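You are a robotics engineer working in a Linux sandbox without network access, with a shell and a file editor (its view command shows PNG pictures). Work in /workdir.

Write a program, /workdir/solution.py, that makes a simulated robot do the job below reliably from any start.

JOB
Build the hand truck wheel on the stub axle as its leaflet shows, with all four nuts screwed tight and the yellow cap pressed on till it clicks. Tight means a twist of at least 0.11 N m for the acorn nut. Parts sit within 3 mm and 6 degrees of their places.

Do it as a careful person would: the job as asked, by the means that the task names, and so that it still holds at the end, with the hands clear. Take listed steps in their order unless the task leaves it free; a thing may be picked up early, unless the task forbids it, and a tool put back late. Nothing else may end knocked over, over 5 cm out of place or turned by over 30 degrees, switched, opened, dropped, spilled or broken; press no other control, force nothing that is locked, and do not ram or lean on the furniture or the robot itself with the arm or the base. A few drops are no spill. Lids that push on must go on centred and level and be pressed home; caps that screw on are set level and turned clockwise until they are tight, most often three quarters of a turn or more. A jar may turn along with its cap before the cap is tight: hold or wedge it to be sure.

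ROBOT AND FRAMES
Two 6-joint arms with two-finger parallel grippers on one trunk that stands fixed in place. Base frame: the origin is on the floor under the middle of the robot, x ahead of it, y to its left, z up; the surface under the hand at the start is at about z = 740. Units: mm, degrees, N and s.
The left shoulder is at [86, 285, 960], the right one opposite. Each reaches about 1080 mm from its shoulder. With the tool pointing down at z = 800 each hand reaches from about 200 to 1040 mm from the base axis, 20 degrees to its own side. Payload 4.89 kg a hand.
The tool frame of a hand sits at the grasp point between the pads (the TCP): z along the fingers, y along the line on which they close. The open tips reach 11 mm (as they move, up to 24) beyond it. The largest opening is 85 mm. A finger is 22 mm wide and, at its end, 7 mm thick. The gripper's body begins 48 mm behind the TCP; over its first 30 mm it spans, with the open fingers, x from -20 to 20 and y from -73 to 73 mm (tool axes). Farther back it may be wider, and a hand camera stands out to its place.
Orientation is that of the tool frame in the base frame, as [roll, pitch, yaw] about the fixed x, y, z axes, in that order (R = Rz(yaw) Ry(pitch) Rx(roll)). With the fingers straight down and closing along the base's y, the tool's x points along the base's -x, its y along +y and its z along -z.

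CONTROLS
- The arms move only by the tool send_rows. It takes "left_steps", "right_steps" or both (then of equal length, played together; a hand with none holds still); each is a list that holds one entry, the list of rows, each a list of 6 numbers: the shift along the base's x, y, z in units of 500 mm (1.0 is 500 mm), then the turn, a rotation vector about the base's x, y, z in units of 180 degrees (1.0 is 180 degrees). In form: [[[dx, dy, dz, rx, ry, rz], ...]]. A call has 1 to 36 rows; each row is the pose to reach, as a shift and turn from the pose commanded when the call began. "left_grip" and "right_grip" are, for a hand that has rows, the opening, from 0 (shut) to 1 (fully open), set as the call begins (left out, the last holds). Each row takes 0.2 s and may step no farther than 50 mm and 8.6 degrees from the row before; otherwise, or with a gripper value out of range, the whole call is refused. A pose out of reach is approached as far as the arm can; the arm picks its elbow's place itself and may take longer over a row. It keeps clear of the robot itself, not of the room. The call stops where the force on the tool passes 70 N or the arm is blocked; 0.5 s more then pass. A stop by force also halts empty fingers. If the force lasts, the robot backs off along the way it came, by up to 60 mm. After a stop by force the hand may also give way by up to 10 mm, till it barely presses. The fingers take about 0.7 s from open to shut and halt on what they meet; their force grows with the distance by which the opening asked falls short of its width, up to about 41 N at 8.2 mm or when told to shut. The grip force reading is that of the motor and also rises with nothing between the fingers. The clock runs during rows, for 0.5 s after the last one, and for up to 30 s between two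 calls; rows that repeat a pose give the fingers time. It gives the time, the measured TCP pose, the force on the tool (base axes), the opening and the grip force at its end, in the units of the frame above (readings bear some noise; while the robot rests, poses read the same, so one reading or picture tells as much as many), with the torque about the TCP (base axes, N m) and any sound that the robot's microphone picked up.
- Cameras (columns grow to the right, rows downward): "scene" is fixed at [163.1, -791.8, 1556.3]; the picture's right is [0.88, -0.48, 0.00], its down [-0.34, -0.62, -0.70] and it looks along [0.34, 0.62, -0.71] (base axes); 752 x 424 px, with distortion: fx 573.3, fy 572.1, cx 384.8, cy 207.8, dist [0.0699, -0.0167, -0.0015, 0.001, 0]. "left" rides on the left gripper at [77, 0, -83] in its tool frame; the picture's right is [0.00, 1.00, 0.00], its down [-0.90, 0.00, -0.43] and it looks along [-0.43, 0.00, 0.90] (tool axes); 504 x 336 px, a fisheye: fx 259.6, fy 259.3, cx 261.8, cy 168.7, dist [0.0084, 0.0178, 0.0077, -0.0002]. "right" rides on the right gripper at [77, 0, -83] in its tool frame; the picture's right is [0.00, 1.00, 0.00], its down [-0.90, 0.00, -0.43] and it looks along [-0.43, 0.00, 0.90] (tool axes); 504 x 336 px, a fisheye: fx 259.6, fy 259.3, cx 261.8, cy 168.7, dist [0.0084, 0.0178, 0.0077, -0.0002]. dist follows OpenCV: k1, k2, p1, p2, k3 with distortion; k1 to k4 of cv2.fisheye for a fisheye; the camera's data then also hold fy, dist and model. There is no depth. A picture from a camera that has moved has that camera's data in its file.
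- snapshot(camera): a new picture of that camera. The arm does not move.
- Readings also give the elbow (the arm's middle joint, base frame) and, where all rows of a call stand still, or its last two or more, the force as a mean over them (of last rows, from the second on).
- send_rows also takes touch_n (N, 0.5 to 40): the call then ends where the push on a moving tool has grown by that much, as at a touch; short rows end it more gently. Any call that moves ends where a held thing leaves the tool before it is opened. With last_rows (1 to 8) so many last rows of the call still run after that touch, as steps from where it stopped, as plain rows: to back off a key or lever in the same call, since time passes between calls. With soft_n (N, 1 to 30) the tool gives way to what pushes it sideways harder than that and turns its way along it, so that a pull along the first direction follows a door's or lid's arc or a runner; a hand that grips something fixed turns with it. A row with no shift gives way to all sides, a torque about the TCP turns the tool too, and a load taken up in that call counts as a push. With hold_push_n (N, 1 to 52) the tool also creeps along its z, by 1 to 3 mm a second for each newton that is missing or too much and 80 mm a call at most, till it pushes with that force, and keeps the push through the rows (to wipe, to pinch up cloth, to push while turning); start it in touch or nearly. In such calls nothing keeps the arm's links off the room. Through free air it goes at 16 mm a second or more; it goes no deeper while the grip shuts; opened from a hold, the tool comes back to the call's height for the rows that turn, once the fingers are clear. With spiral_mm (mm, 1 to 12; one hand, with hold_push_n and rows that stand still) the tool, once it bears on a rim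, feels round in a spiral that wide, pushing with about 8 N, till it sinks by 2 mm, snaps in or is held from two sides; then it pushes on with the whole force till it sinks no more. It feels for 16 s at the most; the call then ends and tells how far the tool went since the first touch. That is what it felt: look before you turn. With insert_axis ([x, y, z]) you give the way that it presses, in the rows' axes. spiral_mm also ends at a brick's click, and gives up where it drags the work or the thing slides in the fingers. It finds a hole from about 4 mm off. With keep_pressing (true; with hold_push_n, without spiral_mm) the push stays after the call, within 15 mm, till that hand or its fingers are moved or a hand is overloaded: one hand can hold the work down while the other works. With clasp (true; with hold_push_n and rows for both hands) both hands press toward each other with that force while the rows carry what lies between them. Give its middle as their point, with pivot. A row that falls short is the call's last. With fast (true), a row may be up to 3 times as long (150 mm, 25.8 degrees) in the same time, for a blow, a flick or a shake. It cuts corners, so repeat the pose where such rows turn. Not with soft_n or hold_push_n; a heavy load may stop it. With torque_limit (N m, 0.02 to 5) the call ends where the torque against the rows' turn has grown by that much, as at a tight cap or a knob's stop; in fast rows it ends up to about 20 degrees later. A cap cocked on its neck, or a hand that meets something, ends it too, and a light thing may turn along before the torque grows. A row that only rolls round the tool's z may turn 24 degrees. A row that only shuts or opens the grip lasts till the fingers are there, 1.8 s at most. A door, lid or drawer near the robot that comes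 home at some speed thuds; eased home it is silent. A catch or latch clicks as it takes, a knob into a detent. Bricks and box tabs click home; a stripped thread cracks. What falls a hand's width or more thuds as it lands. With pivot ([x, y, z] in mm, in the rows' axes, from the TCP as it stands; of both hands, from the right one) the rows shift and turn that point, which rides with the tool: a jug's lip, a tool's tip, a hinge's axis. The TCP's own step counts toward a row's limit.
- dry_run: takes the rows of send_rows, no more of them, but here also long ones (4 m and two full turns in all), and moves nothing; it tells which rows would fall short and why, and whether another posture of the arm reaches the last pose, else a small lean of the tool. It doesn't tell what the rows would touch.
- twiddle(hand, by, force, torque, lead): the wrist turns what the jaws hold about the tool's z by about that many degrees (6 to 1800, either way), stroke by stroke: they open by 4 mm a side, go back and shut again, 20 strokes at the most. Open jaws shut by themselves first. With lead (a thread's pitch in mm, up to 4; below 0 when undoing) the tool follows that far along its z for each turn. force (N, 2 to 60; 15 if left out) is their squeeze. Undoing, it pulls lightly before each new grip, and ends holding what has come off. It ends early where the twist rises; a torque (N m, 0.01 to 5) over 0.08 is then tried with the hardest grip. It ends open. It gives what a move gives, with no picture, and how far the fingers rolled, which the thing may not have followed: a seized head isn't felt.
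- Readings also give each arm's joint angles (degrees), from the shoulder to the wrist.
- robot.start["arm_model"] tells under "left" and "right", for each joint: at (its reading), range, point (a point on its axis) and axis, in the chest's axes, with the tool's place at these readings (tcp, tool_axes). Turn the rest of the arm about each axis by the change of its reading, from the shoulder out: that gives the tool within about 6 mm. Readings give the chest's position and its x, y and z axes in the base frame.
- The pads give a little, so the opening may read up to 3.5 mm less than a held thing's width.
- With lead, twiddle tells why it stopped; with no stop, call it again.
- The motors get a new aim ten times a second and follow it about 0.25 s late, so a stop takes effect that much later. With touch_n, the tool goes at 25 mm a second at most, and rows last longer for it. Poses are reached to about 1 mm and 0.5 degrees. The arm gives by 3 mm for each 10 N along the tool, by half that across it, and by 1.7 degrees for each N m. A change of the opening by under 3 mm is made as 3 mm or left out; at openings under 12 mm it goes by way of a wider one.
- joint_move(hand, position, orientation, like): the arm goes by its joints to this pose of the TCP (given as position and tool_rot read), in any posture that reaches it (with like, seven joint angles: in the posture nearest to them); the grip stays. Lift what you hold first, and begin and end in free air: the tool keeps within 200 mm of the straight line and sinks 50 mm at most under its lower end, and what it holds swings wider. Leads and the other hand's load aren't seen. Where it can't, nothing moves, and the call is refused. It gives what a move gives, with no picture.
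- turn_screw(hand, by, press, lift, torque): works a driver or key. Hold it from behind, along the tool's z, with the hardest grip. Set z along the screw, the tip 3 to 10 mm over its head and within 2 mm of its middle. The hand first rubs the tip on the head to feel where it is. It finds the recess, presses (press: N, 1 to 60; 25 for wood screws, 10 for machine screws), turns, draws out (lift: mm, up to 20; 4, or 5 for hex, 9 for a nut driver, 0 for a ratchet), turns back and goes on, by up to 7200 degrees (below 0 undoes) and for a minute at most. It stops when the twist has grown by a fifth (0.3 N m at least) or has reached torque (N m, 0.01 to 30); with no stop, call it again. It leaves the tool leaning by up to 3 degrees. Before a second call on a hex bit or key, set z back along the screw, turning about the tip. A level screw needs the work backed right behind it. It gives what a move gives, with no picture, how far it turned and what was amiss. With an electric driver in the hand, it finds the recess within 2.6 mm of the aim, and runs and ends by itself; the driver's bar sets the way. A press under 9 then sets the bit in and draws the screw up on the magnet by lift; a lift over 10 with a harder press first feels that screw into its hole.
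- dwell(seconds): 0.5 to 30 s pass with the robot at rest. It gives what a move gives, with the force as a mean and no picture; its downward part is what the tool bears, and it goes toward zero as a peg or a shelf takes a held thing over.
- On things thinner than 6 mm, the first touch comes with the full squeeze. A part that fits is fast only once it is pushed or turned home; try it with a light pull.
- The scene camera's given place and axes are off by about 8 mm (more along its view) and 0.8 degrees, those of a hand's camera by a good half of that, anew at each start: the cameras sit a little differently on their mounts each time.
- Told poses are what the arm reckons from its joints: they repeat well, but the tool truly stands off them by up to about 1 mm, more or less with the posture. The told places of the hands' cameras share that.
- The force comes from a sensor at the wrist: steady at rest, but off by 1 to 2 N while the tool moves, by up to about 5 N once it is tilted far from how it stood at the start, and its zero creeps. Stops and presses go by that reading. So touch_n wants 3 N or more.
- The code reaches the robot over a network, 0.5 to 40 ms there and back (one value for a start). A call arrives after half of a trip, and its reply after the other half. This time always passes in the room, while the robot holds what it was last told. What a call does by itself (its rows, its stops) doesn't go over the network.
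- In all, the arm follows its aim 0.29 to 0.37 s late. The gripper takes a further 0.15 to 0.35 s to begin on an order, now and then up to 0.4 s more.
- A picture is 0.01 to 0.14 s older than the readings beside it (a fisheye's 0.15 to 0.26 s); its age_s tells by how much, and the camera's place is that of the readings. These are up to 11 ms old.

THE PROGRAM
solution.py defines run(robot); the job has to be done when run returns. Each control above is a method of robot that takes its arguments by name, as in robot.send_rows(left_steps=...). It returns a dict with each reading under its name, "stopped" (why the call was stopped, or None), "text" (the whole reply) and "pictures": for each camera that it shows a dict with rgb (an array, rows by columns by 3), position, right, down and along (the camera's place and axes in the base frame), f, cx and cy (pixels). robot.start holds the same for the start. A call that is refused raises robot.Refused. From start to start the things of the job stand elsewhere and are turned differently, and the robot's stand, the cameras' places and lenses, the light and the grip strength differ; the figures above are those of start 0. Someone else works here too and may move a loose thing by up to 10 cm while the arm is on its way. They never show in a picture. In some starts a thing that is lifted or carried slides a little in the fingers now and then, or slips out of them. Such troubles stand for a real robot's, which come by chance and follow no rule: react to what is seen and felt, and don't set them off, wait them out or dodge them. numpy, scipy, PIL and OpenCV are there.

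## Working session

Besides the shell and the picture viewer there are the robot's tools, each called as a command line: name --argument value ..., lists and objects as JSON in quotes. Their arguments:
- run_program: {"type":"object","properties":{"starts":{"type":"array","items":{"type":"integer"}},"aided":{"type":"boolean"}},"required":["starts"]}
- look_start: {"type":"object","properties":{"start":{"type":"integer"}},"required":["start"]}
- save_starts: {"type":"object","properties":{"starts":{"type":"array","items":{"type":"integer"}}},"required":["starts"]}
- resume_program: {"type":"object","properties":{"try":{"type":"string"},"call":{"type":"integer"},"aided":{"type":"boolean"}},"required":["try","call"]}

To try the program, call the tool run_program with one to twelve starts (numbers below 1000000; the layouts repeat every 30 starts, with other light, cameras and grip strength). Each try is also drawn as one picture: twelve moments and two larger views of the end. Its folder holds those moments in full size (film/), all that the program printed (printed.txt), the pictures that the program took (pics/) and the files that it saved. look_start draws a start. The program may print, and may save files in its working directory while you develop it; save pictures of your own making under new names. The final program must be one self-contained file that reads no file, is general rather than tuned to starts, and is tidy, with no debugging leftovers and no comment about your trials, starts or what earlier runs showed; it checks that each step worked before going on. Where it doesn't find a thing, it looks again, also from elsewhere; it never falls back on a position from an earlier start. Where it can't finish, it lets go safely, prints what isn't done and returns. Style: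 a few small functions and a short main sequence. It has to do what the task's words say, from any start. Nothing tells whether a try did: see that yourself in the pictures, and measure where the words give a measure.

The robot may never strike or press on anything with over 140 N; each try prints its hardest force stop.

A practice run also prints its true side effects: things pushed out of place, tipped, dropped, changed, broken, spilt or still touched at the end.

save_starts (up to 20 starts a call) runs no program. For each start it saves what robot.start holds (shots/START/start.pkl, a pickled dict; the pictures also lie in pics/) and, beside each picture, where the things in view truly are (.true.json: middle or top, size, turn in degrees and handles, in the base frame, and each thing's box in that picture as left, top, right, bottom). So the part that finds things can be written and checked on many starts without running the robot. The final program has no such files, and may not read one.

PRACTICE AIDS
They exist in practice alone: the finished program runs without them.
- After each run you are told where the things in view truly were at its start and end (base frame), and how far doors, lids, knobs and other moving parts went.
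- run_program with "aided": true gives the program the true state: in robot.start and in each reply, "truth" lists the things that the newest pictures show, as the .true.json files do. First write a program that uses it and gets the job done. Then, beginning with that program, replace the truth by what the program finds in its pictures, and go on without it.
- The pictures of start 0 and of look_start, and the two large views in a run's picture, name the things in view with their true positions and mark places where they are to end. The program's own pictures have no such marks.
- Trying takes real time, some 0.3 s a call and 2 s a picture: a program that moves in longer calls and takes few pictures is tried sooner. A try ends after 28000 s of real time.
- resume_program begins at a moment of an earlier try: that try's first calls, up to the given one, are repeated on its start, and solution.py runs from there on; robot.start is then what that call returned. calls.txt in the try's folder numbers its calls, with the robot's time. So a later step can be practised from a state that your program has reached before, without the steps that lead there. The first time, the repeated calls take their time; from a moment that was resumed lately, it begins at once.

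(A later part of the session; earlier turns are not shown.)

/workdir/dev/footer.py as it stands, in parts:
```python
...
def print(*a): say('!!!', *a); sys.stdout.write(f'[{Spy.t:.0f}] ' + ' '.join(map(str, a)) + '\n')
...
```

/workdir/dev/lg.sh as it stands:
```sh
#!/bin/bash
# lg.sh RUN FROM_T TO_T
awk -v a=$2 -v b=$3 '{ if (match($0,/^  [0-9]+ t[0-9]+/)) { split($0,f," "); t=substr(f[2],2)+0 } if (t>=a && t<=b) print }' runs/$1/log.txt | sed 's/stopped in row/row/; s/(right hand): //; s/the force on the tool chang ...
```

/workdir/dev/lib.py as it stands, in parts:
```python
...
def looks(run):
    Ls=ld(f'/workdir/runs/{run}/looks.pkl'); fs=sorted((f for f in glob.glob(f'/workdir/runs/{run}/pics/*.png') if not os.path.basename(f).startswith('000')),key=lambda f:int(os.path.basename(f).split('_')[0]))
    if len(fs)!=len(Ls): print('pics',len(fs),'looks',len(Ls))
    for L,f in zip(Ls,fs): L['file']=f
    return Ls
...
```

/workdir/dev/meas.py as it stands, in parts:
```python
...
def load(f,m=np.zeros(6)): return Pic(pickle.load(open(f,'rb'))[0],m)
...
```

```bash
cd /workdir; dev/lg.sh 022_start66 456 660 175 | grep -v "travel 1 " | grep -v "MEASURE\|FIT rec\|look_at.spin" | awk '/washer/ && c++>6 {next} {print}' | head -60
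```

```text
  385 t456 r travel 5 {'fast': True, 'grip': 85} p[ 615.8 -148.8  868.1] F[-0.4  0.3 -0.5] Tz-0.03 gap84.8 q[14, 26, 100, 127, 90, 13]   
 FIT match #386 moved [-0.39  0.79  0.  ] turned [ 0.    0.   -0.04] len 346 sharp 2.07 (([ 615.32, -148.14,  773.  ]), (0.3), ([615.0, -149.0, 799.0], 0.0))
 WHEEL #386 True [ 615.32 -148.14  740.  ] yaw 0.3 ([615.0, -149.0, 799.0], 0.0)
 FIT is_on #386 moved [ 0.29 -0.16  0.37] turned [-0.16  0.86  0.  ] len 272 sharp 1.24 sleeve c[ 616.18 -149.06  796.37] tilt 0.9 yaw 0.3 dir -169 | err [1.18 0.94 0.37] true
==== mount (Step(kind='bearing', seat=68, entry=98, ledge=79, drive=0.0, stud=None),) call 386 t456 tire[666.  19.]0.91 rim[ 650. -367.]0.91 nut[586. 189.]0.92 nut[852. 289.]0
  388 t460 r travel 14 {'fast': True} p[ 449.9 -519.9 1099.9] F[ 0.   0.3 -0.5] Tz0.01 gap85.1 q[-34, -15, 109, 94, 90, -34]   
  390 t463 l travel 12 {'fast': True, 'grip': 85} p[ 543.6  180.6 1040.2] F[-0.6 -0.7  0.3] Tz0.03 gap85.1 q[11, 12, 90, 90, 88, 10]   
  393 t465 l travel 8 {'fast': True, 'grip': 85} p[ 706.   181.3 1039.2] F[ 0.5  1.  -0.4] Tz-0.02 gap85.1 q[10, 22, 82, 114, 92, 9]   
  396 t468 l travel 14 {'fast': True} p[ 449.2  519.4 1099.9] F[ 0.4  0.4 -0.2] Tz0.01 gap85.1 q[-34, -15, 110, 94, 90, -34]   
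  398 t471 r travel 7 {'fast': True, 'grip': 85} p[ 543.5 -478.6 1039.9] F[0.1 0.1 0.1] Tz0.0 gap84.8 q[-21, 6, 97, 91, 94, -20]   
  401 t473 r travel 8 {'fast': True, 'grip': 85} p[ 705.4 -478.4 1040.1] F[-0.2  0.6 -0.3] Tz-0.01 gap84.8 q[-18, 16, 90, 115, 87, -18]   
  404 t476 r travel 12 {'fast': True, 'grip': 85} p[ 543.8 -149.2 1040. ] F[-0.1 -0.8 -0.5] Tz-0.02 gap84.8 q[14, 14, 88, 90, 87, 14]   
  407 t478 r travel 8 {'fast': True, 'grip': 85} p[ 706.1 -149.7 1040.3] F[0.  0.2 0.4] Tz0.01 gap84.8 q[12, 23, 80, 112, 92, 12]   
!!! no bearing found
EXAMINE bearing [ 795.71 -560.93  751.  ] 0.51 for bearing
  410 t484 r travel 14 {'fast': True, 'grip': 85} p[ 795.8 -561.3  828.7] F[0.2 0.1 0.2] Tz0.0 gap84.8 q[-21, 44, 76, 120, 90, 24]   
TAKE bearing [ 795.17 -560.81  745.5 ] aside=False
  415 t489 r travel 5 {'fast': True, 'grip': 54} p[ 795.  -560.2  791.6] F[0.1 0.  0.4] Tz-0.01 gap54.0 q[-21, 47, 77, 124, 90, -80]   
  416 t491 r take.lower 7 {'touch_n': 6} p[ 795.1 -560.6  766.4] F[ 0.3 -0.1  0.5] Tz0.0 gap54.0 q[-21, 49, 78, 126, 90, -80]   
  417 t493 r take.grip 1 {'grip': 0} p[ 795.2 -560.6  766.4] F[ 0.2 -0.5  0.4] Tz0.01 gap33.9 q[-21, 49, 78, 126, 90, -80]   
  419 t497 r travel 19  p[ 615.2 -149.3  879.2] F[ 0.3 -0.3 -0.2] Tz0.0 gap33.9 q[14, 25, 99, 124, 90, -77]   
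 FIT aim #420 moved [-0.03  0.73 -0.26] turned [ 1.09  0.21 -0.  ] len 0 sharp 0 bearing c[ 615.11 -148.71  858.04] tilt 1.1 yaw 90.3 dir 112 | err [0.11 2.29 0.04] true tilt 
  421 t498 r aim 1  p[ 616.2 -149.4  879.7] F[ 0.3  0.4 -0.7] Tz-0.02 gap33.9 q[14, 25, 99, 124, 91, -77]   
  422 t502 r slip_on.lower 14 {'touch_n': 7} p[ 615.4 -148.1  842.9] F[-1.   0.7  0.2] Tz0.0 gap33.9 q[14, 28, 101, 129, 91, -76] row 14 TOUCH  
  423 t502 r mount.grip 1 {'grip': 44} p[ 616.2 -148.4  842.8] F[ 0.3  0.  -0.1] Tz0.0 gap44.0 q[14, 28, 101, 129, 91, -76]   
  426 t505 r travel 5 {'fast': True, 'grip': 85} p[ 615.3 -149.2  876.7] F[ 0.2  0.2 -0.2] Tz0.01 gap84.8 q[14, 25, 100, 125, 90, -76]   
 FIT match #427 moved [-0.34  0.41  0.  ] turned [0.   0.   0.05] len 325 sharp 1.85 (([ 615.36, -148.53,  773.  ]), (0.1), ([615.0, -150.0, 799.0], 0.0))
 WHEEL #427 True [ 615.36 -148.53  740.  ] yaw 0.1 ([615.0, -150.0, 799.0], 0.0)
 FIT is_on #427 moved [0.11 0.11 2.84] turned [ 4.06 -1.52  0.01] len 857 sharp 1.47 bearing c[ 615.68 -149.21  816.33] tilt 4.3 yaw 0.0 dir 69 | err [0.68 0.79 3.33] true til
==== make_room () call 427 t505 collar[768. -23.]0.34 collar[808.   9.]0.50 washer[ 614. -148.]0.22 collar[700.   9.]0.32 collar[644.  47.]0.30 nut[ 670. -203.]0.45 rim[ 652. 
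EXAMINE nut [ 669.83 -202.97  751.  ] 0.45 for nut
  429 t508 r travel 9 {'fast': True, 'grip': 85} p[ 669.6 -203.2  869.8] F[0.  0.3 0.3] Tz0.01 gap84.8 q[8, 29, 94, 124, 90, 8]   
TAKE washer [ 670.55 -204.68  748.68] aside=True
  434 t513 r travel 9 {'fast': True, 'grip': 51} p[ 679.5 -206.1  791.2] F[-0.5 -0.6  1. ] Tz-0.04 gap50.7 q[4, 47, 73, 94, 82, -166]   
  435 t514 r take.lower 7 {'touch_n': 6} p[ 680.  -206.4  788.8] F[ 1.  -1.4  0.2] Tz-0.09 gap50.7 q[4, 48, 73, 94, 82, -166] row 3 TOUCH   
!!! the fingers met something over the washer
EXAMINE washer [ 670.55 -204.68  748.68] 0.00 for washer
  437 t516 r travel 2  p[ 679.7 -206.3  838.7] F[-0.3 -1.3 -1. ] Tz-0.11 gap50.7 q[4, 44, 71, 89, 82, -166]   
  438 t518 r travel 7 {'fast': True, 'grip': 85} p[ 669.9 -204.2  874.9] F[-0.5 -0.4 -0.1] Tz0.0 gap84.8 q[8, 29, 94, 123, 90, -127]   
TAKE washer [ 670.17 -204.54  748.13] aside=True
  443 t523 r travel 9 {'fast': True, 'grip': 43} p[ 683.8 -206.2  788.9] F[-0.4 -1.3 -0.3] Tz-0.14 gap43.7 q[5, 57, 56, 73, 83, 8]   
  444 t524 r take.lower 7 {'touch_n': 6} p[ 684.6 -206.8  786. ] F[ 1.5 -2.1  0.4] Tz-0.13 gap43.7 q[4, 57, 56, 74, 83, 8] row 3 TOUCH   
!!! the fingers met something over the washer
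EXAMINE washer [ 670.17 -204.54  748.13] 0.00 for washer
  446 t526 r travel 2  p[ 683.4 -206.5  845. ] F[ 0.  -1.1 -0.4] Tz-0.12 gap43.7 q[4, 53, 54, 68, 83, 8]   
  447 t528 r travel 8 {'fast': True, 'grip': 85} p[ 670.4 -204.3  874.5] F[-0.1  0.2 -0.1] Tz0.0 gap84.8 q[8, 29, 94, 123, 90, -38]   
  452 t533 r travel 8 {'fast': True, 'grip': 51} p[ 683.3 -206.4  789.8] F[-0.1 -0.7 -0.1] Tz-0.08 gap50.7 q[4, 55, 60, 77, 81, 11]   
  453 t534 r take.lower 7 {'touch_n': 6} p[ 684.  -207.   784.5] F[ 1.8 -2.9  0.1] Tz-0.22 gap50.7 q[4, 55, 60, 77, 81, 11] row 3 TOUCH   
  455 t536 r travel 2  p[ 683.4 -206.7  841.5] F[-0.7 -1.  -1.4] Tz-0.13 gap50.7 q[4, 52, 58, 72, 81, 11]   
  456 t538 r travel 7 {'fast': True, 'grip': 85} p[ 670.5 -203.6  874.9] F[ 0.4 -0.2 -0.4] Tz-0.01 gap84.8 q[8, 29, 94, 123, 90, 52]   
  461 t542 r travel 7 {'fast': True, 'grip': 85} p[ 671.3 -204.9  873.6] F[ 0.2 -0.5 -0.4] Tz0.0 gap84.8 q[8, 29, 94, 123, 90, 98]   
  466 t547 r travel 7 {'fast': True, 'grip': 51} p[ 673.2 -205.   793.6] F[ 0.4 -0.5  1.2] Tz-0.04 gap50.7 q[6, 39, 89, 118, 86, 24]   
  467 t548 r take.lower 7 {'touch_n': 6} p[ 673.3 -204.8  791.8] F[ 0.  -0.6  0.5] Tz-0.02 gap50.7 q[6, 39, 90, 119, 86, 24] row 2 TOUCH   
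  469 t549 r travel 2  p[ 673.  -204.8  848.7] F[ 0.  -0.5 -0.6] Tz-0.03 gap50.7 q[6, 34, 87, 112, 86, 24]   
  470 t552 r travel 10 {'fast': True, 'grip': 85} p[ 671.7 -203.9  874.9] F[ 0.   0.3 -0.2] Tz-0.01 gap84.8 q[8, 29, 94, 123, 90, -82]   
  475 t557 r travel 7 {'fast': True, 'grip': 43} p[ 678.9 -206.   791.2] F[ 0.1 -0.7  0.6] Tz-0.05 gap42.8 q[5, 46, 74, 96, 84, 13]   
  476 t558 r take.lower 7 {'touch_n': 6} p[ 679.3 -205.9  789.8] F[ 0.4 -1.4  0.3] Tz-0.09 gap42.8 q[5, 47, 74, 96, 84, 13] row 3 TOUCH   
  478 t560 r travel 2  p[ 678.5 -205.5  840.8] F[ 0.  -0.7 -0.9] Tz-0.08 gap42.8 q[5, 43, 72, 91, 84, 13]   
  479 t563 r travel 9 {'fast': True, 'grip': 85} p[ 670.9 -204.5  875. ] F[ 0.2 -0.5 -0.4] Tz0.0 gap85.1 q[8, 29, 94, 124, 90, 98]   
  484 t568 r travel 7 {'fast': True, 'grip': 51} p[ 672.8 -204.7  792.7] F[ 1.2 -0.5  1.3] Tz-0.02 gap51.2 q[6, 39, 89, 118, 86, 21]   
```

View /workdir/runs/022_start66/film.png

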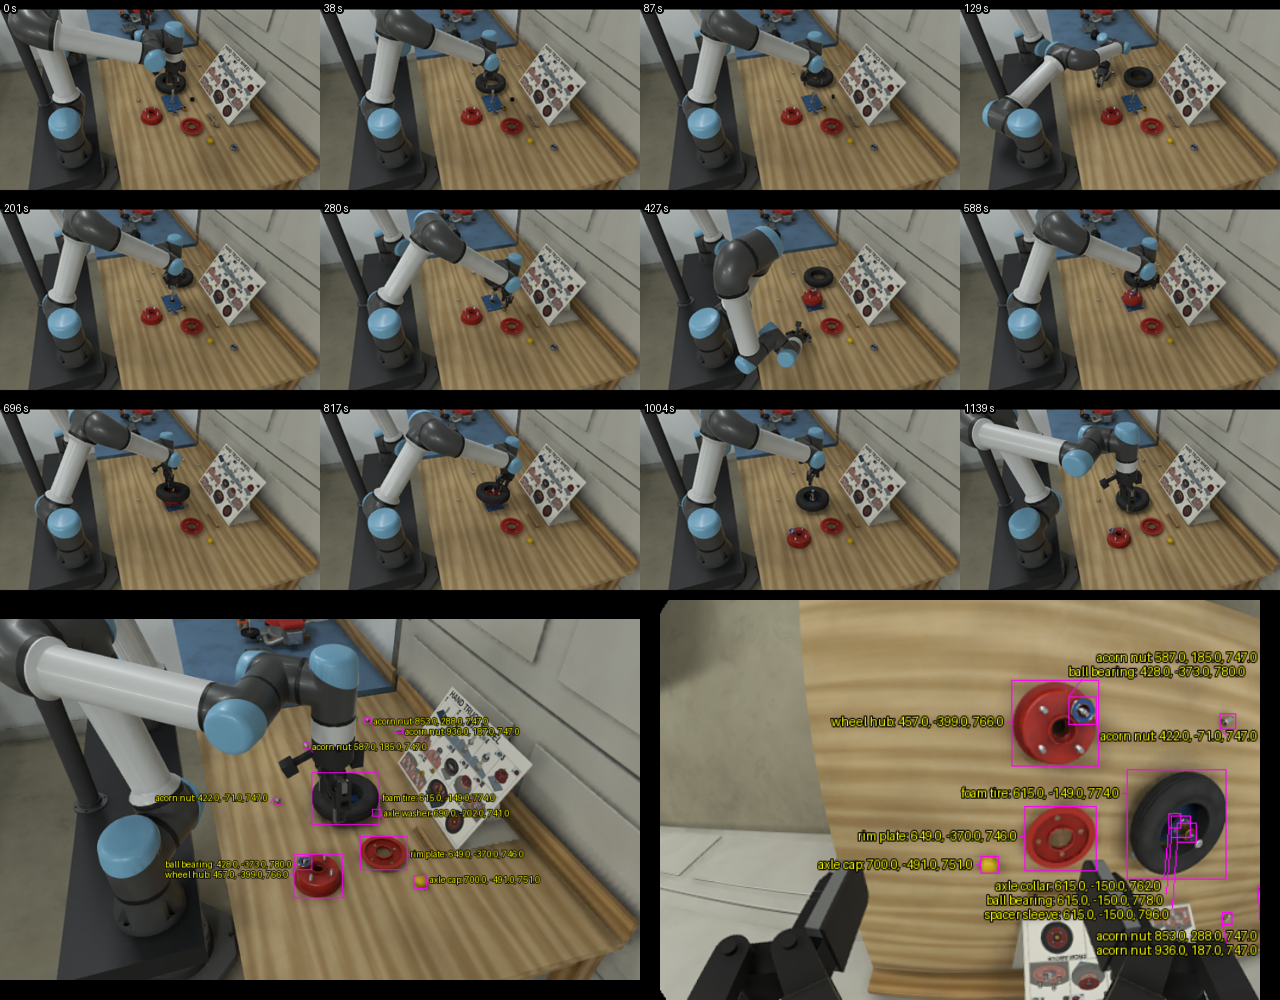

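```bash
cd /workdir; dev/lg.sh 022_start66 172 292 185 | grep -v "travel 1 " | grep -v "look_at.spin" | grep -v "sharp .... nut" | cut -c1-185 | head -60; echo ......; dev/lg.sh 022_start66 600 700 185 | grep -v "travel 1 " | grep -v "look_at.spin\|MEASURE" | head -60
```

```text
  144 t174 r travel 11  p[ 636.3 -171.1  875.9] F[ 0.  -0.3 -0.8] Tz-0.01 gap30.8 q[11, 26, 98, 125, 90, -81]   
  145 t175 r travel 3 {'grip': 44} p[ 615.5 -148.7  874.7] F[-0.2 -0.3  0. ] Tz0.0 gap44.8 q[13, 26, 100, 125, 90, -77]   
DROP washer [ 615.6  -148.78  853.13] [([670.0, -205.0, 747.0], 156), ([775.0, -389.0, 755.0], 0)]
!!! DROP washer at [ 616. -149.  853.]
  148 t178 r recover.grip 1 {'grip': 42} p[ 615.6 -148.9  874.7] F[-0.1 -0.4 -0.2] Tz0.01 gap41.7 q[13, 26, 100, 125, 90, -76]   
  150 t180 r travel 5 {'fast': True, 'grip': 85} p[ 615.5 -149.   867.9] F[-0.2 -0.2  0.1] Tz0.01 gap85.1 q[14, 26, 100, 126, 90, -76]   
 FIT is_on #151 moved [ 0.23 -1.41 -5.24] turned [0.63 0.04 0.  ] len 251 sharp 0.88 washer c[ 615.94 -150.36  766.26] tilt 0.6 yaw 0.0 dir 94 | err [-54.06  54.64  19.26] true tilt 156
  154 t184 r travel 6 {'fast': True, 'grip': 85} p[ 615.7 -149.   929.5] F[ 0.   0.4 -0.2] Tz-0.02 gap85.1 q[13, 22, 96, 118, 90, -77]   
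EXAMINE washer [ 777.93 -388.82  751.  ] 0.90 for washer
  159 t189 r travel 11 {'fast': True, 'grip': 85} p[ 778.5 -389.1  827.1] F[ 0.3 -0.1 -0.2] Tz0.0 gap85.1 q[-8, 41, 82, 123, 90, 82]   
 MEASURE #162 merit 20.2 sharp 1.59 washer c[ 777.27 -388.96  754.25] tilt 0.0 yaw -0.1 dir -180 | err [ 2.27  0.04 -0.75] true tilt 0 yaw -94.0
TAKE washer [ 777.27 -388.96  754.25] aside=False
  164 t194 r travel 8 {'fast': True, 'grip': 51} p[ 777.3 -388.5  799.2] F[-0.1 -0.2  0.2] Tz0.01 gap51.2 q[-8, 43, 83, 126, 90, -83]   
  165 t196 r take.lower 7 {'touch_n': 6} p[ 777.3 -388.6  773.3] F[-0.3 -0.1  0. ] Tz0.0 gap51.2 q[-8, 45, 84, 129, 90, -83]   
  166 t197 r take.grip 1 {'grip': 0} p[ 777.3 -388.6  773.4] F[-0.2  0.2  0.3] Tz0.01 gap31.1 q[-8, 45, 84, 129, 90, -83]   
  168 t201 r travel 16  p[ 615.2 -148.8  873.8] F[-0.1  0.2 -0.1] Tz0.01 gap31.1 q[14, 26, 100, 125, 90, -76]   
 FIT aim #169 moved [0.02 0.03 1.07] turned [ 1.13 -0.07 -0.  ] len 0 sharp 0 washer c[ 615.18 -148.83  855.73] tilt 1.0 yaw 90.0 dir 91 | err [ 0.18  1.17 -0.27] true tilt 0 yaw -78.0
  170 t202 r aim 1  p[ 615.7 -148.9  872.1] F[-0.3 -0.2  0.1] Tz0.0 gap31.1 q[14, 26, 100, 125, 91, -76]   
  171 t207 r slip_on.lower 22 {'touch_n': 7} p[ 615.8 -148.3  789.4] F[-1.6 -0.1  3.7] Tz0.01 gap31.1 q[14, 34, 103, 136, 91, -76]   
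  172 t208 r mount.grip 1 {'grip': 41} p[ 615.8 -148.3  789.3] F[-0.1  0.1  3.1] Tz0.02 gap41.2 q[14, 34, 103, 136, 91, -76]   
  175 t211 r travel 6 {'fast': True, 'grip': 85} p[ 615.9 -149.4  867.9] F[ 0.   0.1 -0.1] Tz-0.01 gap85.1 q[14, 26, 100, 126, 90, -76]   
 FIT is_on #176 moved [ 0.58 -0.14  0.24] turned [0.45 0.01 0.  ] len 258 sharp 1.74 washer c[ 616.29 -149.09  771.74] tilt 0.4 yaw 0.0 dir 91 | err [0.29 0.91 0.74] true tilt 0 yaw -77
==== mount (Step(kind='bearing', seat=33, entry=98, ledge=0.0, drive=0.0, stud=None),) call 176 t211 tire[666.  19.]0.91 rim[ 650. -367.]0.91 hub[ 464. -233.]0.90 nut[586. 189.]0.92 nut
EXAMINE bearing [ 599.6  -240.78  751.  ] 0.80 for bearing
  178 t214 r travel 9 {'fast': True, 'grip': 85} p[ 599.8 -240.4  829.4] F[0.4 0.1 0.6] Tz0.01 gap85.1 q[5, 24, 111, 135, 90, 5]   
 MEASURE #181 merit 34.0 sharp 1.82 bearing c[ 600.71 -241.9   745.3 ] tilt 0.0 yaw -0.2 dir -180 | err [0.71 1.1  0.3 ] true tilt 0 yaw -100.0
 FIT recognise #181 moved [-0.06 -0.05  0.  ] turned [ 0.    0.   -0.04] len 1522 sharp 1.81 bearing c[ 600.65 -241.95  745.5 ] tilt 0.0 yaw -0.3 dir -180 | err [0.65 1.05 0.5 ] true ti
TAKE bearing [ 600.65 -241.95  745.5 ] aside=False
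  183 t218 r travel 5 {'fast': True, 'grip': 46} p[ 600.8 -241.8  791.2] F[-0.3 -0.2  0.4] Tz0.0 gap46.5 q[5, 28, 112, 140, 90, -85]   
  184 t221 r take.lower 7 {'touch_n': 6} p[ 601.3 -241.8  766.4] F[ 0.2 -0.1  0.3] Tz0.01 gap46.5 q[5, 31, 112, 144, 90, -85]   
  185 t222 r take.grip 1 {'grip': 0} p[ 601.2 -241.8  766.5] F[0.  0.2 0.4] Tz0.01 gap33.9 q[5, 31, 112, 144, 90, -85]   
  187 t225 r travel 11  p[ 616.1 -148.8  879. ] F[ 0.4 -0.5 -0.2] Tz-0.01 gap33.9 q[14, 25, 100, 125, 90, -77]   
 FIT aim #188 moved [-0.04  0.62 -0.26] turned [1.08 0.11 0.  ] len 0 sharp 0 bearing c[ 616.11 -148.32  857.74] tilt 1.0 yaw 90.1 dir 90 | err [ 0.11  1.68 -0.26] true tilt 0 yaw -100.
  189 t226 r aim 1  p[ 616.1 -148.9  879.9] F[-0.2 -0.2 -0.3] Tz0.0 gap33.9 q[14, 25, 99, 124, 91, -76]   
  190 t231 r slip_on.lower 22 {'touch_n': 7} p[ 615.7 -148.7  799.3] F[-0.3  0.4  0.9] Tz0.0 gap33.9 q[14, 32, 102, 134, 91, -76]   
  191 t232 r mount.grip 1 {'grip': 44} p[ 615.6 -148.6  798.3] F[-0.3  0.3  0.2] Tz0.02 gap44.0 q[14, 33, 102, 135, 91, -76]   
  194 t235 r travel 6 {'fast': True, 'grip': 85} p[ 615.5 -148.4  868. ] F[ 0.1  0.1 -0.1] Tz0.0 gap85.1 q[14, 26, 100, 126, 90, -76]   
 FIT is_on #195 moved [-0.15  0.01 -0.38] turned [0.67 0.11 0.  ] len 737 sharp 1.52 bearing c[ 615.57 -148.98  778.12] tilt 0.7 yaw 0.0 dir 99 | err [0.57 1.02 0.12] true tilt 0 yaw -1
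==== make_room () call 195 t235 tire[666.  19.]0.91 rim[ 650. -367.]0.91 hub[ 464. -233.]0.90 nut[586. 189.]0.92 nut[852. 289.]0.91 nut[934. 187.]0.62 nut[ 806. -561.]0.53 nut[ 782. -56
EXAMINE cap [ 661.6  -230.78  751.  ] 0.85 for cap
  197 t238 r travel 9 {'fast': True, 'grip': 85} p[ 661.8 -231.1  826.8] F[ 0.   0.6 -0.2] Tz0.01 gap85.1 q[5, 31, 100, 131, 90, 5]   
 MEASURE #200 merit 21.2 sharp 1.70 sleeve c[ 662.14 -233.26  752.8 ] tilt 0.0 yaw -0.4 dir -180 | err [0.14 0.74 0.8 ] true tilt 0 yaw 115.0
 MEASURE #200 merit 22.6 sharp 1.10 cap c[ 662.15 -233.19  753.48] tilt 180.0 yaw 179.7 dir -180 | err [-37.85 257.81   2.48] true tilt 0 yaw 122.0
 FIT recognise #200 moved [0.18 0.2  0.  ] turned [0.   0.   0.18] len 546 sharp 1.70 sleeve c[ 662.32 -233.06  752.  ] tilt 0.0 yaw -0.2 dir -180 | err [0.32 0.94 0.  ] true tilt 0 yaw
EXAMINE washer [ 669.6  -204.78  751.  ] 0.69 for washer
  202 t243 r travel 9 {'fast': True, 'grip': 85} p[ 669.1 -204.3  826.9] F[ 0.1  0.3 -0.1] Tz0.0 gap85.1 q[8, 33, 97, 130, 90, 8]   
 MEASURE #205 merit 18.6 sharp 1.65 washer c[ 670.89 -203.85  747.88] tilt 23.2 yaw 0.1 dir 180 | err [0.89 1.15 0.88] true tilt 156 yaw -105.0
 FIT recognise #205 moved [0.06 0.05 0.  ] turned [-0.   -0.   -0.22] len 525 sharp 1.64 washer c[ 670.94 -203.8   747.68] tilt 23.2 yaw -0.1 dir 179 | err [0.94 1.2  0.68] true tilt 15
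TAKE washer [ 670.94 -203.8   747.68] aside=True
  208 t248 r travel 10 {'fast': True, 'grip': 51} p[ 672.9 -204.1  792.3] F[0.2 0.1 0.2] Tz0.0 gap51.2 q[7, 38, 90, 121, 89, 8]   
  209 t250 r take.lower 7 {'touch_n': 6} p[ 673.1 -204.2  785.1] F[-0.2  0.3  1. ] Tz0.0 gap51.2 q[7, 39, 91, 122, 89, 8] row 4 TOUCH   
!!! the fingers met something over the washer
EXAMINE washer [ 492.4  -111.98  831.5 ] 0.18 for washer
  211 t251 r travel 2  p[ 672.3 -204.4  864.1] F[-0.3 -0.3 -0.5] Tz-0.02 gap51.2 q[7, 33, 88, 113, 89, 8]   
  212 t254 r travel 9 {'fast': True, 'grip': 85} p[ 493.2 -112.2  907.9] F[ 0.2  0.4 -0.1] Tz-0.01 gap85.1 q[21, 13, 112, 124, 90, -24]   
EXAMINE washer [ 670.94 -203.8   747.68] 0.00 for washer
  217 t258 r travel 9 {'fast': True, 'grip': 85} p[ 670.7 -203.7  823.8] F[0.  0.  0.2] Tz0.0 gap85.1 q[8, 33, 96, 130, 90, 97]   
 MEASURE #220 merit 20.4 sharp 1.79 washer c[ 671.29 -203.83  748.07] tilt 22.3 yaw -4.6 dir 176 | err [1.29 1.17 1.07] true tilt 156 yaw -105.0
 FIT recognise #220 moved [ 0.1  -0.17  0.  ] turned [-0.   -0.    0.14] len 537 sharp 1.77 washer c[ 671.39 -204.    747.45] tilt 22.3 yaw -4.5 dir 176 | err [1.39 1.   0.45] true tilt
TAKE washer [ 671.39 -204.    747.45] aside=True
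......
  513 t602 r travel 11 {'fast': True, 'grip': 85} p[ 667.9 -202.5  874.9] F[ 0.5 -0.2 -0.6] Tz-0.01 gap85.1 q[8, 29, 95, 124, 90, -38]   
 FIT recognise #517 moved [-0.06 -0.04  0.  ] turned [ 0.   -0.   -0.28] len 426 sharp 1.50 washer c[ 670.65 -204.25  747.57] tilt 22.8 yaw -5.3 dir 175 | err [0.65 0.75 0.57] true tilt
TAKE washer [ 670.65 -204.25  747.57] aside=True
!!! there is no way to grip the washer
EXAMINE washer [ 670.65 -204.25  747.57] 0.00 for washer
  519 t607 r travel 7 {'fast': True, 'grip': 85} p[ 670.7 -204.4  874.2] F[ 0.5 -0.3  0.2] Tz-0.03 gap85.1 q[8, 29, 94, 123, 90, 98]   
 FIT recognise #522 moved [-0.24  0.28  0.  ] turned [-0.  -0.   0.9] len 417 sharp 1.54 washer c[ 671.07 -204.36  748.71] tilt 27.5 yaw -40.6 dir 156 | err [1.07 0.64 1.71] true tilt 1
TAKE washer [ 671.07 -204.36  748.71] aside=True
  524 t612 r travel 7 {'fast': True, 'grip': 51} p[ 679.6 -207.8  790.5] F[ 0.1 -1.6 -0.2] Tz-0.11 gap51.2 q[3, 46, 76, 97, 78, 24]   
  525 t614 r take.lower 7 {'touch_n': 6} p[ 679.6 -208.   765.9] F[-0.6 -1.3  0.2] Tz-0.11 gap51.2 q[3, 48, 77, 100, 78, 24]   
  526 t616 r take.grip 1 {'grip': 0} p[ 681.1 -207.9  768.2] F[ 2.5 -0.5  6.3] Tz-0.08 gap2.8 q[2, 48, 77, 100, 78, 24]   
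  527 t618 r take.grip 1 {'grip': 51} p[ 681.  -208.   768.2] F[ 0.1 -1.4 -0.1] Tz-0.1 gap51.5 q[2, 47, 77, 100, 78, 24]   
!!! the fingers missed the washer
EXAMINE washer [ 671.07 -204.36  748.71] 0.00 for washer
  529 t619 r travel 2  p[ 679.8 -208.6  834.2] F[-0.1 -1.8 -0.9] Tz-0.14 gap51.5 q[3, 43, 75, 93, 78, 24]   
  530 t622 r travel 7 {'fast': True, 'grip': 85} p[ 671.2 -204.2  875.4] F[ 0.3 -0.1 -0.1] Tz-0.01 gap85.1 q[8, 29, 94, 124, 90, 7]   
==== mount (Step(kind='tire', seat=29, entry=66, ledge=68, drive=0.0, stud=None),) call 533 t623 collar[768. -23.]0.34 collar[808.   9.]0.50 washer[ 614. -148.]0.22 collar[700.   9.]0.3
EXAMINE tire [739.71  69.07 751.  ] 0.88 for tire
  535 t627 r travel 10 {'fast': True, 'grip': 85} p[739.5  69.2 902.8] F[ 0.4 -0.3  0. ] Tz-0.01 gap85.1 q[26, 53, 47, 100, 90, 27]   
 FIT recognise #538 moved [-0.02  0.01  0.  ] turned [ 0.    0.   -0.13] len 2350 sharp 1.45 tire c[732.06  65.56 766.  ] tilt 0.0 yaw -0.9 dir -180 | err [1.06 1.56 0.  ] true tilt 0 y
TAKE tire [732.06  65.56 766.  ] aside=False
  540 t633 r travel 8 {'fast': True, 'grip': 72} p[753.1 138.4 818.8] F[ 0.4 -0.3  0.6] Tz-0.01 gap72.5 q[30, 68, 31, 99, 90, 46]   
  541 t635 r take.lower 7 {'touch_n': 6} p[753.1 138.1 793.2] F[0.5 0.2 0.7] Tz0.0 gap72.5 q[30, 69, 33, 102, 90, 46]   
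  542 t637 r take.grip 1 {'grip': 0} p[753.2 137.9 793.3] F[ 0.3 -1.8  1.5] Tz-0.03 gap47.3 q[30, 69, 33, 101, 90, 46]   
  544 t640 r travel 15  p[615.  -72.8 906.1] F[ 0.   0.4 -4.1] Tz-0.01 gap47.3 q[20, 28, 91, 119, 90, 20]   
 FIT aim #545 moved [ 1.59  0.79 -0.28] turned [ 0.46 -0.95 -0.01] len 0 sharp 0 tire c[ 616.29 -148.02  877.99] tilt 1.3 yaw 0.1 dir 42 | err [ 1.29  0.98 -0.01] true tilt 1 yaw -42.0
  546 t641 r aim 1  p[614.6 -72.8 905.9] F[ 0.8 -0.2 -4.4] Tz-0.01 gap47.3 q[20, 28, 90, 117, 90, 20]   
  547 t645 r slip_on.lower 22 {'touch_n': 7} p[615.1 -72.9 853.1] F[ 0.9 -1.3 -2.7] Tz-0.01 gap47.3 q[20, 32, 93, 124, 91, 20] row 16 TOUCH  
  548 t651 r mount.slip_on 1 {'hold_push_n': 10, 'spiral_mm': 4} p[614.6 -67.6 838.1] F[ 1.2  1.4 -2.1] Tz0.01 gap47.3 q[24, 35, 90, 121, 99, 23] row 1 it sank and bears again, or is he
!!! the tire does not go on
  550 t655 r travel 14  p[391.9 141.1 861. ] F[ 0.6 -0.6 -3.7] Tz-0.02 gap47.3 q[48, 31, 93, 123, 90, 18]   
  551 t656 r travel 2 {'grip': 59} p[392.5 141.1 807.1] F[ 0.1 -0.2  0.3] Tz0.01 gap58.8 q[48, 35, 96, 130, 90, 18]   
DROP tire [430.79  76.07 753.95] [([426.0, 75.0, 766.0], 0)]
!!! DROP tire at [431.  76. 754.]
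  554 t658 r recover.grip 1 {'grip': 57} p[392.5 141.3 807.3] F[0.2 0.1 0.5] Tz-0.01 gap58.8 q[48, 35, 96, 130, 90, 18]   
  557 t662 r travel 8 {'fast': True, 'grip': 85} p[430.9  76.2 930.2] F[0.3 0.4 0.2] Tz-0.02 gap84.8 q[41, 22, 96, 118, 90, -4]   
EXAMINE tire [434.79  76.07 751.  ] 0.96 for tire
  562 t669 r travel 7 {'fast': True, 'grip': 85} p[434.8  76.1 903. ] F[0.2 0.  0.2] Tz-0.01 gap84.8 q[40, 24, 97, 121, 90, 130]   
 FIT recognise #565 moved [-0.03  0.01  0.  ] turned [ 0.    0.   -0.41] len 2316 sharp 1.54 tire c[426.65  76.06 766.  ] tilt 0.0 yaw -1.3 dir -180 | err [0.65 1.06 0.  ] true tilt 0 y
TAKE tire [426.65  76.06 766.  ] aside=False
  567 t675 r travel 8 {'fast': True, 'grip': 72} p[354.2  98.2 818.1] F[0.5 0.  0.2] Tz0.0 gap72.0 q[48, 28, 106, 134, 90, -26]   
  568 t677 r take.lower 7 {'touch_n': 6} p[354.1  97.7 793.5] F[ 0.1 -0.3  0.3] Tz-0.02 gap72.0 q[48, 31, 107, 138, 90, -26]   
  569 t679 r take.grip 1 {'grip': 0} p[353.5  97.7 793.3] F[-0.3 -1.5  4.4] Tz-0.18 gap47.3 q[48, 31, 107, 137, 90, -26]   
  571 t683 r travel 16  p[615.2 -72.3 906.1] F[ 0.5 -0.6 -4.4] Tz-0.03 gap47.3 q[20, 28, 91, 119, 90, 20]   
 FIT aim #572 moved [ 0.9   0.18 -0.34] turned [ 0.01 -0.57 -0.  ] len 0 sharp 0 tire c[ 616.02 -148.12  878.46] tilt 0.7 yaw 0.1 dir 1 | err [1.02 0.88 0.46] true tilt 1 yaw -86.0
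  573 t684 r aim 1  p[615.2 -73.2 906.6] F[ 0.5  0.2 -4. ] Tz-0.03 gap47.3 q[20, 28, 91, 118, 90, 20]   
  574 t688 r slip_on.lower 22 {'touch_n': 7} p[615.1 -73.2 853.6] F[ 0.8 -0.4 -2.3] Tz0.0 gap46.8 q[20, 32, 94, 124, 91, 20] row 16 TOUCH  
  575 t696 r mount.slip_on 1 {'hold_push_n': 10, 'spiral_mm': 4} p[613.8 -67.3 837.1] F[ 0.8  1.5 -2.6] Tz0.03 gap46.8 q[24, 35, 90, 121, 98, 22] row 1 it sank and bears again, or is he
!!! the tire does not go on
```

```bash
cd /workdir; cat > /tmp/a.py <<'EOF'
import pickle
Ls=pickle.load(open('runs/022_start66/looks.pkl','rb'))
for L in Ls:
    if L.get('truth') and 400<L['n']<720:
        print(L['n'],L['who'][-2:],[(t['name'].split()[-1],t['centre'],t['tilt']) for t in L['truth'] if t['name'].split()[-1] in('hub','tire')])
EOF
python3 /tmp/a.py | cut -c1-170| awk 'NR%2==0' | tail -32; for f in runs/0{20,21,22}_*/log.txt; do awk -v f=$f '/==== mount/ {match($0,/kind=.[a-z]+/); k=substr($0,RSTART+6,RLENGTH-6)} /spiral_mm/ {print k, f}' $f; done | sort | awk '{c[$1]++; s[$1]=s[$1]" "substr($2,6,11)} END {for (k in c) print k,c[k],s[k]}'
```

```text
439 ['examine', 'look_at'] [('hub', [615.0, -150.0, 799.0], 0), ('tire', [731.0, 64.0, 766.0], 0)]
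448 ['examine', 'look_at'] [('hub', [614.0, -149.0, 799.0], 0), ('tire', [731.0, 64.0, 766.0], 0)]
457 ['examine', 'look_at'] [('hub', [614.0, -150.0, 799.0], 0), ('tire', [731.0, 64.0, 766.0], 0)]
462 ['examine', 'look_at'] [('hub', [614.0, -150.0, 799.0], 0), ('tire', [731.0, 64.0, 766.0], 0)]
471 ['examine', 'look_at'] [('hub', [614.0, -150.0, 799.0], 0), ('tire', [731.0, 64.0, 766.0], 0)]
480 ['examine', 'look_at'] [('hub', [614.0, -150.0, 799.0], 0), ('tire', [731.0, 64.0, 766.0], 0)]
489 ['examine', 'look_at'] [('hub', [614.0, -150.0, 799.0], 0), ('tire', [731.0, 64.0, 766.0], 0)]
494 ['examine', 'look_at'] [('hub', [614.0, -150.0, 799.0], 0), ('tire', [731.0, 64.0, 766.0], 0)]
499 ['examine', 'look_at'] [('hub', [614.0, -150.0, 799.0], 0), ('tire', [731.0, 64.0, 766.0], 0)]
504 ['examine', 'look_at'] [('hub', [614.0, -150.0, 799.0], 0), ('tire', [731.0, 64.0, 766.0], 0)]
515 ['examine', 'look_at'] [('hub', [616.0, -150.0, 799.0], 0), ('tire', [731.0, 64.0, 766.0], 0)]
520 ['examine', 'look_at'] [('hub', [616.0, -150.0, 799.0], 0), ('tire', [731.0, 64.0, 766.0], 0)]
531 ['examine', 'look_at'] [('hub', [616.0, -150.0, 799.0], 0), ('tire', [731.0, 64.0, 766.0], 0)]
536 ['examine', 'look_at'] [('hub', [616.0, -150.0, 799.0], 0), ('tire', [731.0, 64.0, 766.0], 0)]
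545 ['mount', 'aim'] [('hub', [616.0, -149.0, 799.0], 0), ('tire', [615.0, -149.0, 878.0], 1)]
560 ['look_for_lost', 'look_at'] [('hub', [615.0, -151.0, 799.0], 0), ('tire', [426.0, 75.0, 766.0], 0)]
565 ['examine', 'look_at'] [('hub', [615.0, -151.0, 799.0], 0), ('tire', [426.0, 75.0, 766.0], 0)]
583 ['examine', 'look_at'] [('hub', [614.0, -151.0, 799.0], 0), ('tire', [408.0, 221.0, 766.0], 0)]
592 ['mount', 'aim'] [('hub', [614.0, -151.0, 799.0], 0), ('tire', [616.0, -150.0, 878.0], 2)]
603 ['examine', 'look_at'] [('hub', [614.0, -150.0, 799.0], 0), ('tire', [615.0, -141.0, 817.0], 21)]
618 ['is_on', 'look_down'] [('hub', [614.0, -150.0, 799.0], 0), ('tire', [617.0, -141.0, 817.0], 21)]
624 ['look_for_lost', 'look_at'] [('hub', [614.0, -150.0, 799.0], 0), ('tire', [617.0, -141.0, 817.0], 21)]
630 ['examine', 'look_at'] [('hub', [614.0, -150.0, 799.0], 0), ('tire', [617.0, -141.0, 817.0], 21)]
639 ['mount', 'aim'] [('hub', [614.0, -150.0, 799.0], 0), ('tire', [615.0, -150.0, 879.0], 1)]
652 ['examine', 'look_at'] [('hub', [453.0, -400.0, 766.0], 0), ('tire', [453.0, -400.0, 766.0], 0)]
666 ['is_on', 'look_down'] [('hub', [457.0, -399.0, 766.0], 0), ('tire', [616.0, -158.0, 774.0], 0)]
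672 ['look_for_lost', 'look_at'] [('hub', [457.0, -399.0, 766.0], 0), ('tire', [616.0, -158.0, 774.0], 0)]
677 ['examine', 'look_at'] [('hub', [457.0, -399.0, 766.0], 0), ('tire', [616.0, -158.0, 774.0], 0)]
686 ['mount', 'aim'] [('hub', [457.0, -399.0, 766.0], 0), ('tire', [614.0, -150.0, 878.0], 0)]
696 ['is_on', 'look_down'] [('hub', [457.0, -399.0, 766.0], 0), ('tire', [612.0, -150.0, 774.0], 0)]
701 ['look_for_lost', 'look_at'] [('hub', [457.0, -399.0, 766.0], 0), ('tire', [612.0, -150.0, 774.0], 0)]
706 ['examine', 'look_at'] [('hub', [457.0, -399.0, 766.0], 0), ('tire', [612.0, -150.0, 774.0], 0)]
cap 8  020_start37 020_start43 020_start44 020_start45 021_start30 021_start31 021_start42 021_start55
washer 2  021_start30 022_start67
tire 6  020_start49 022_start66 022_start66 022_start66 022_start66 022_start66
nut 4  021_start35 021_start42 022_start61 022_start65
rim 1  020_start43
bearing 5  020_start46 021_start31 021_start36 021_start42 021_start42
sleeve 2  020_start53 021_start42
collar 3  020_start37 021_start40 021_start42
```

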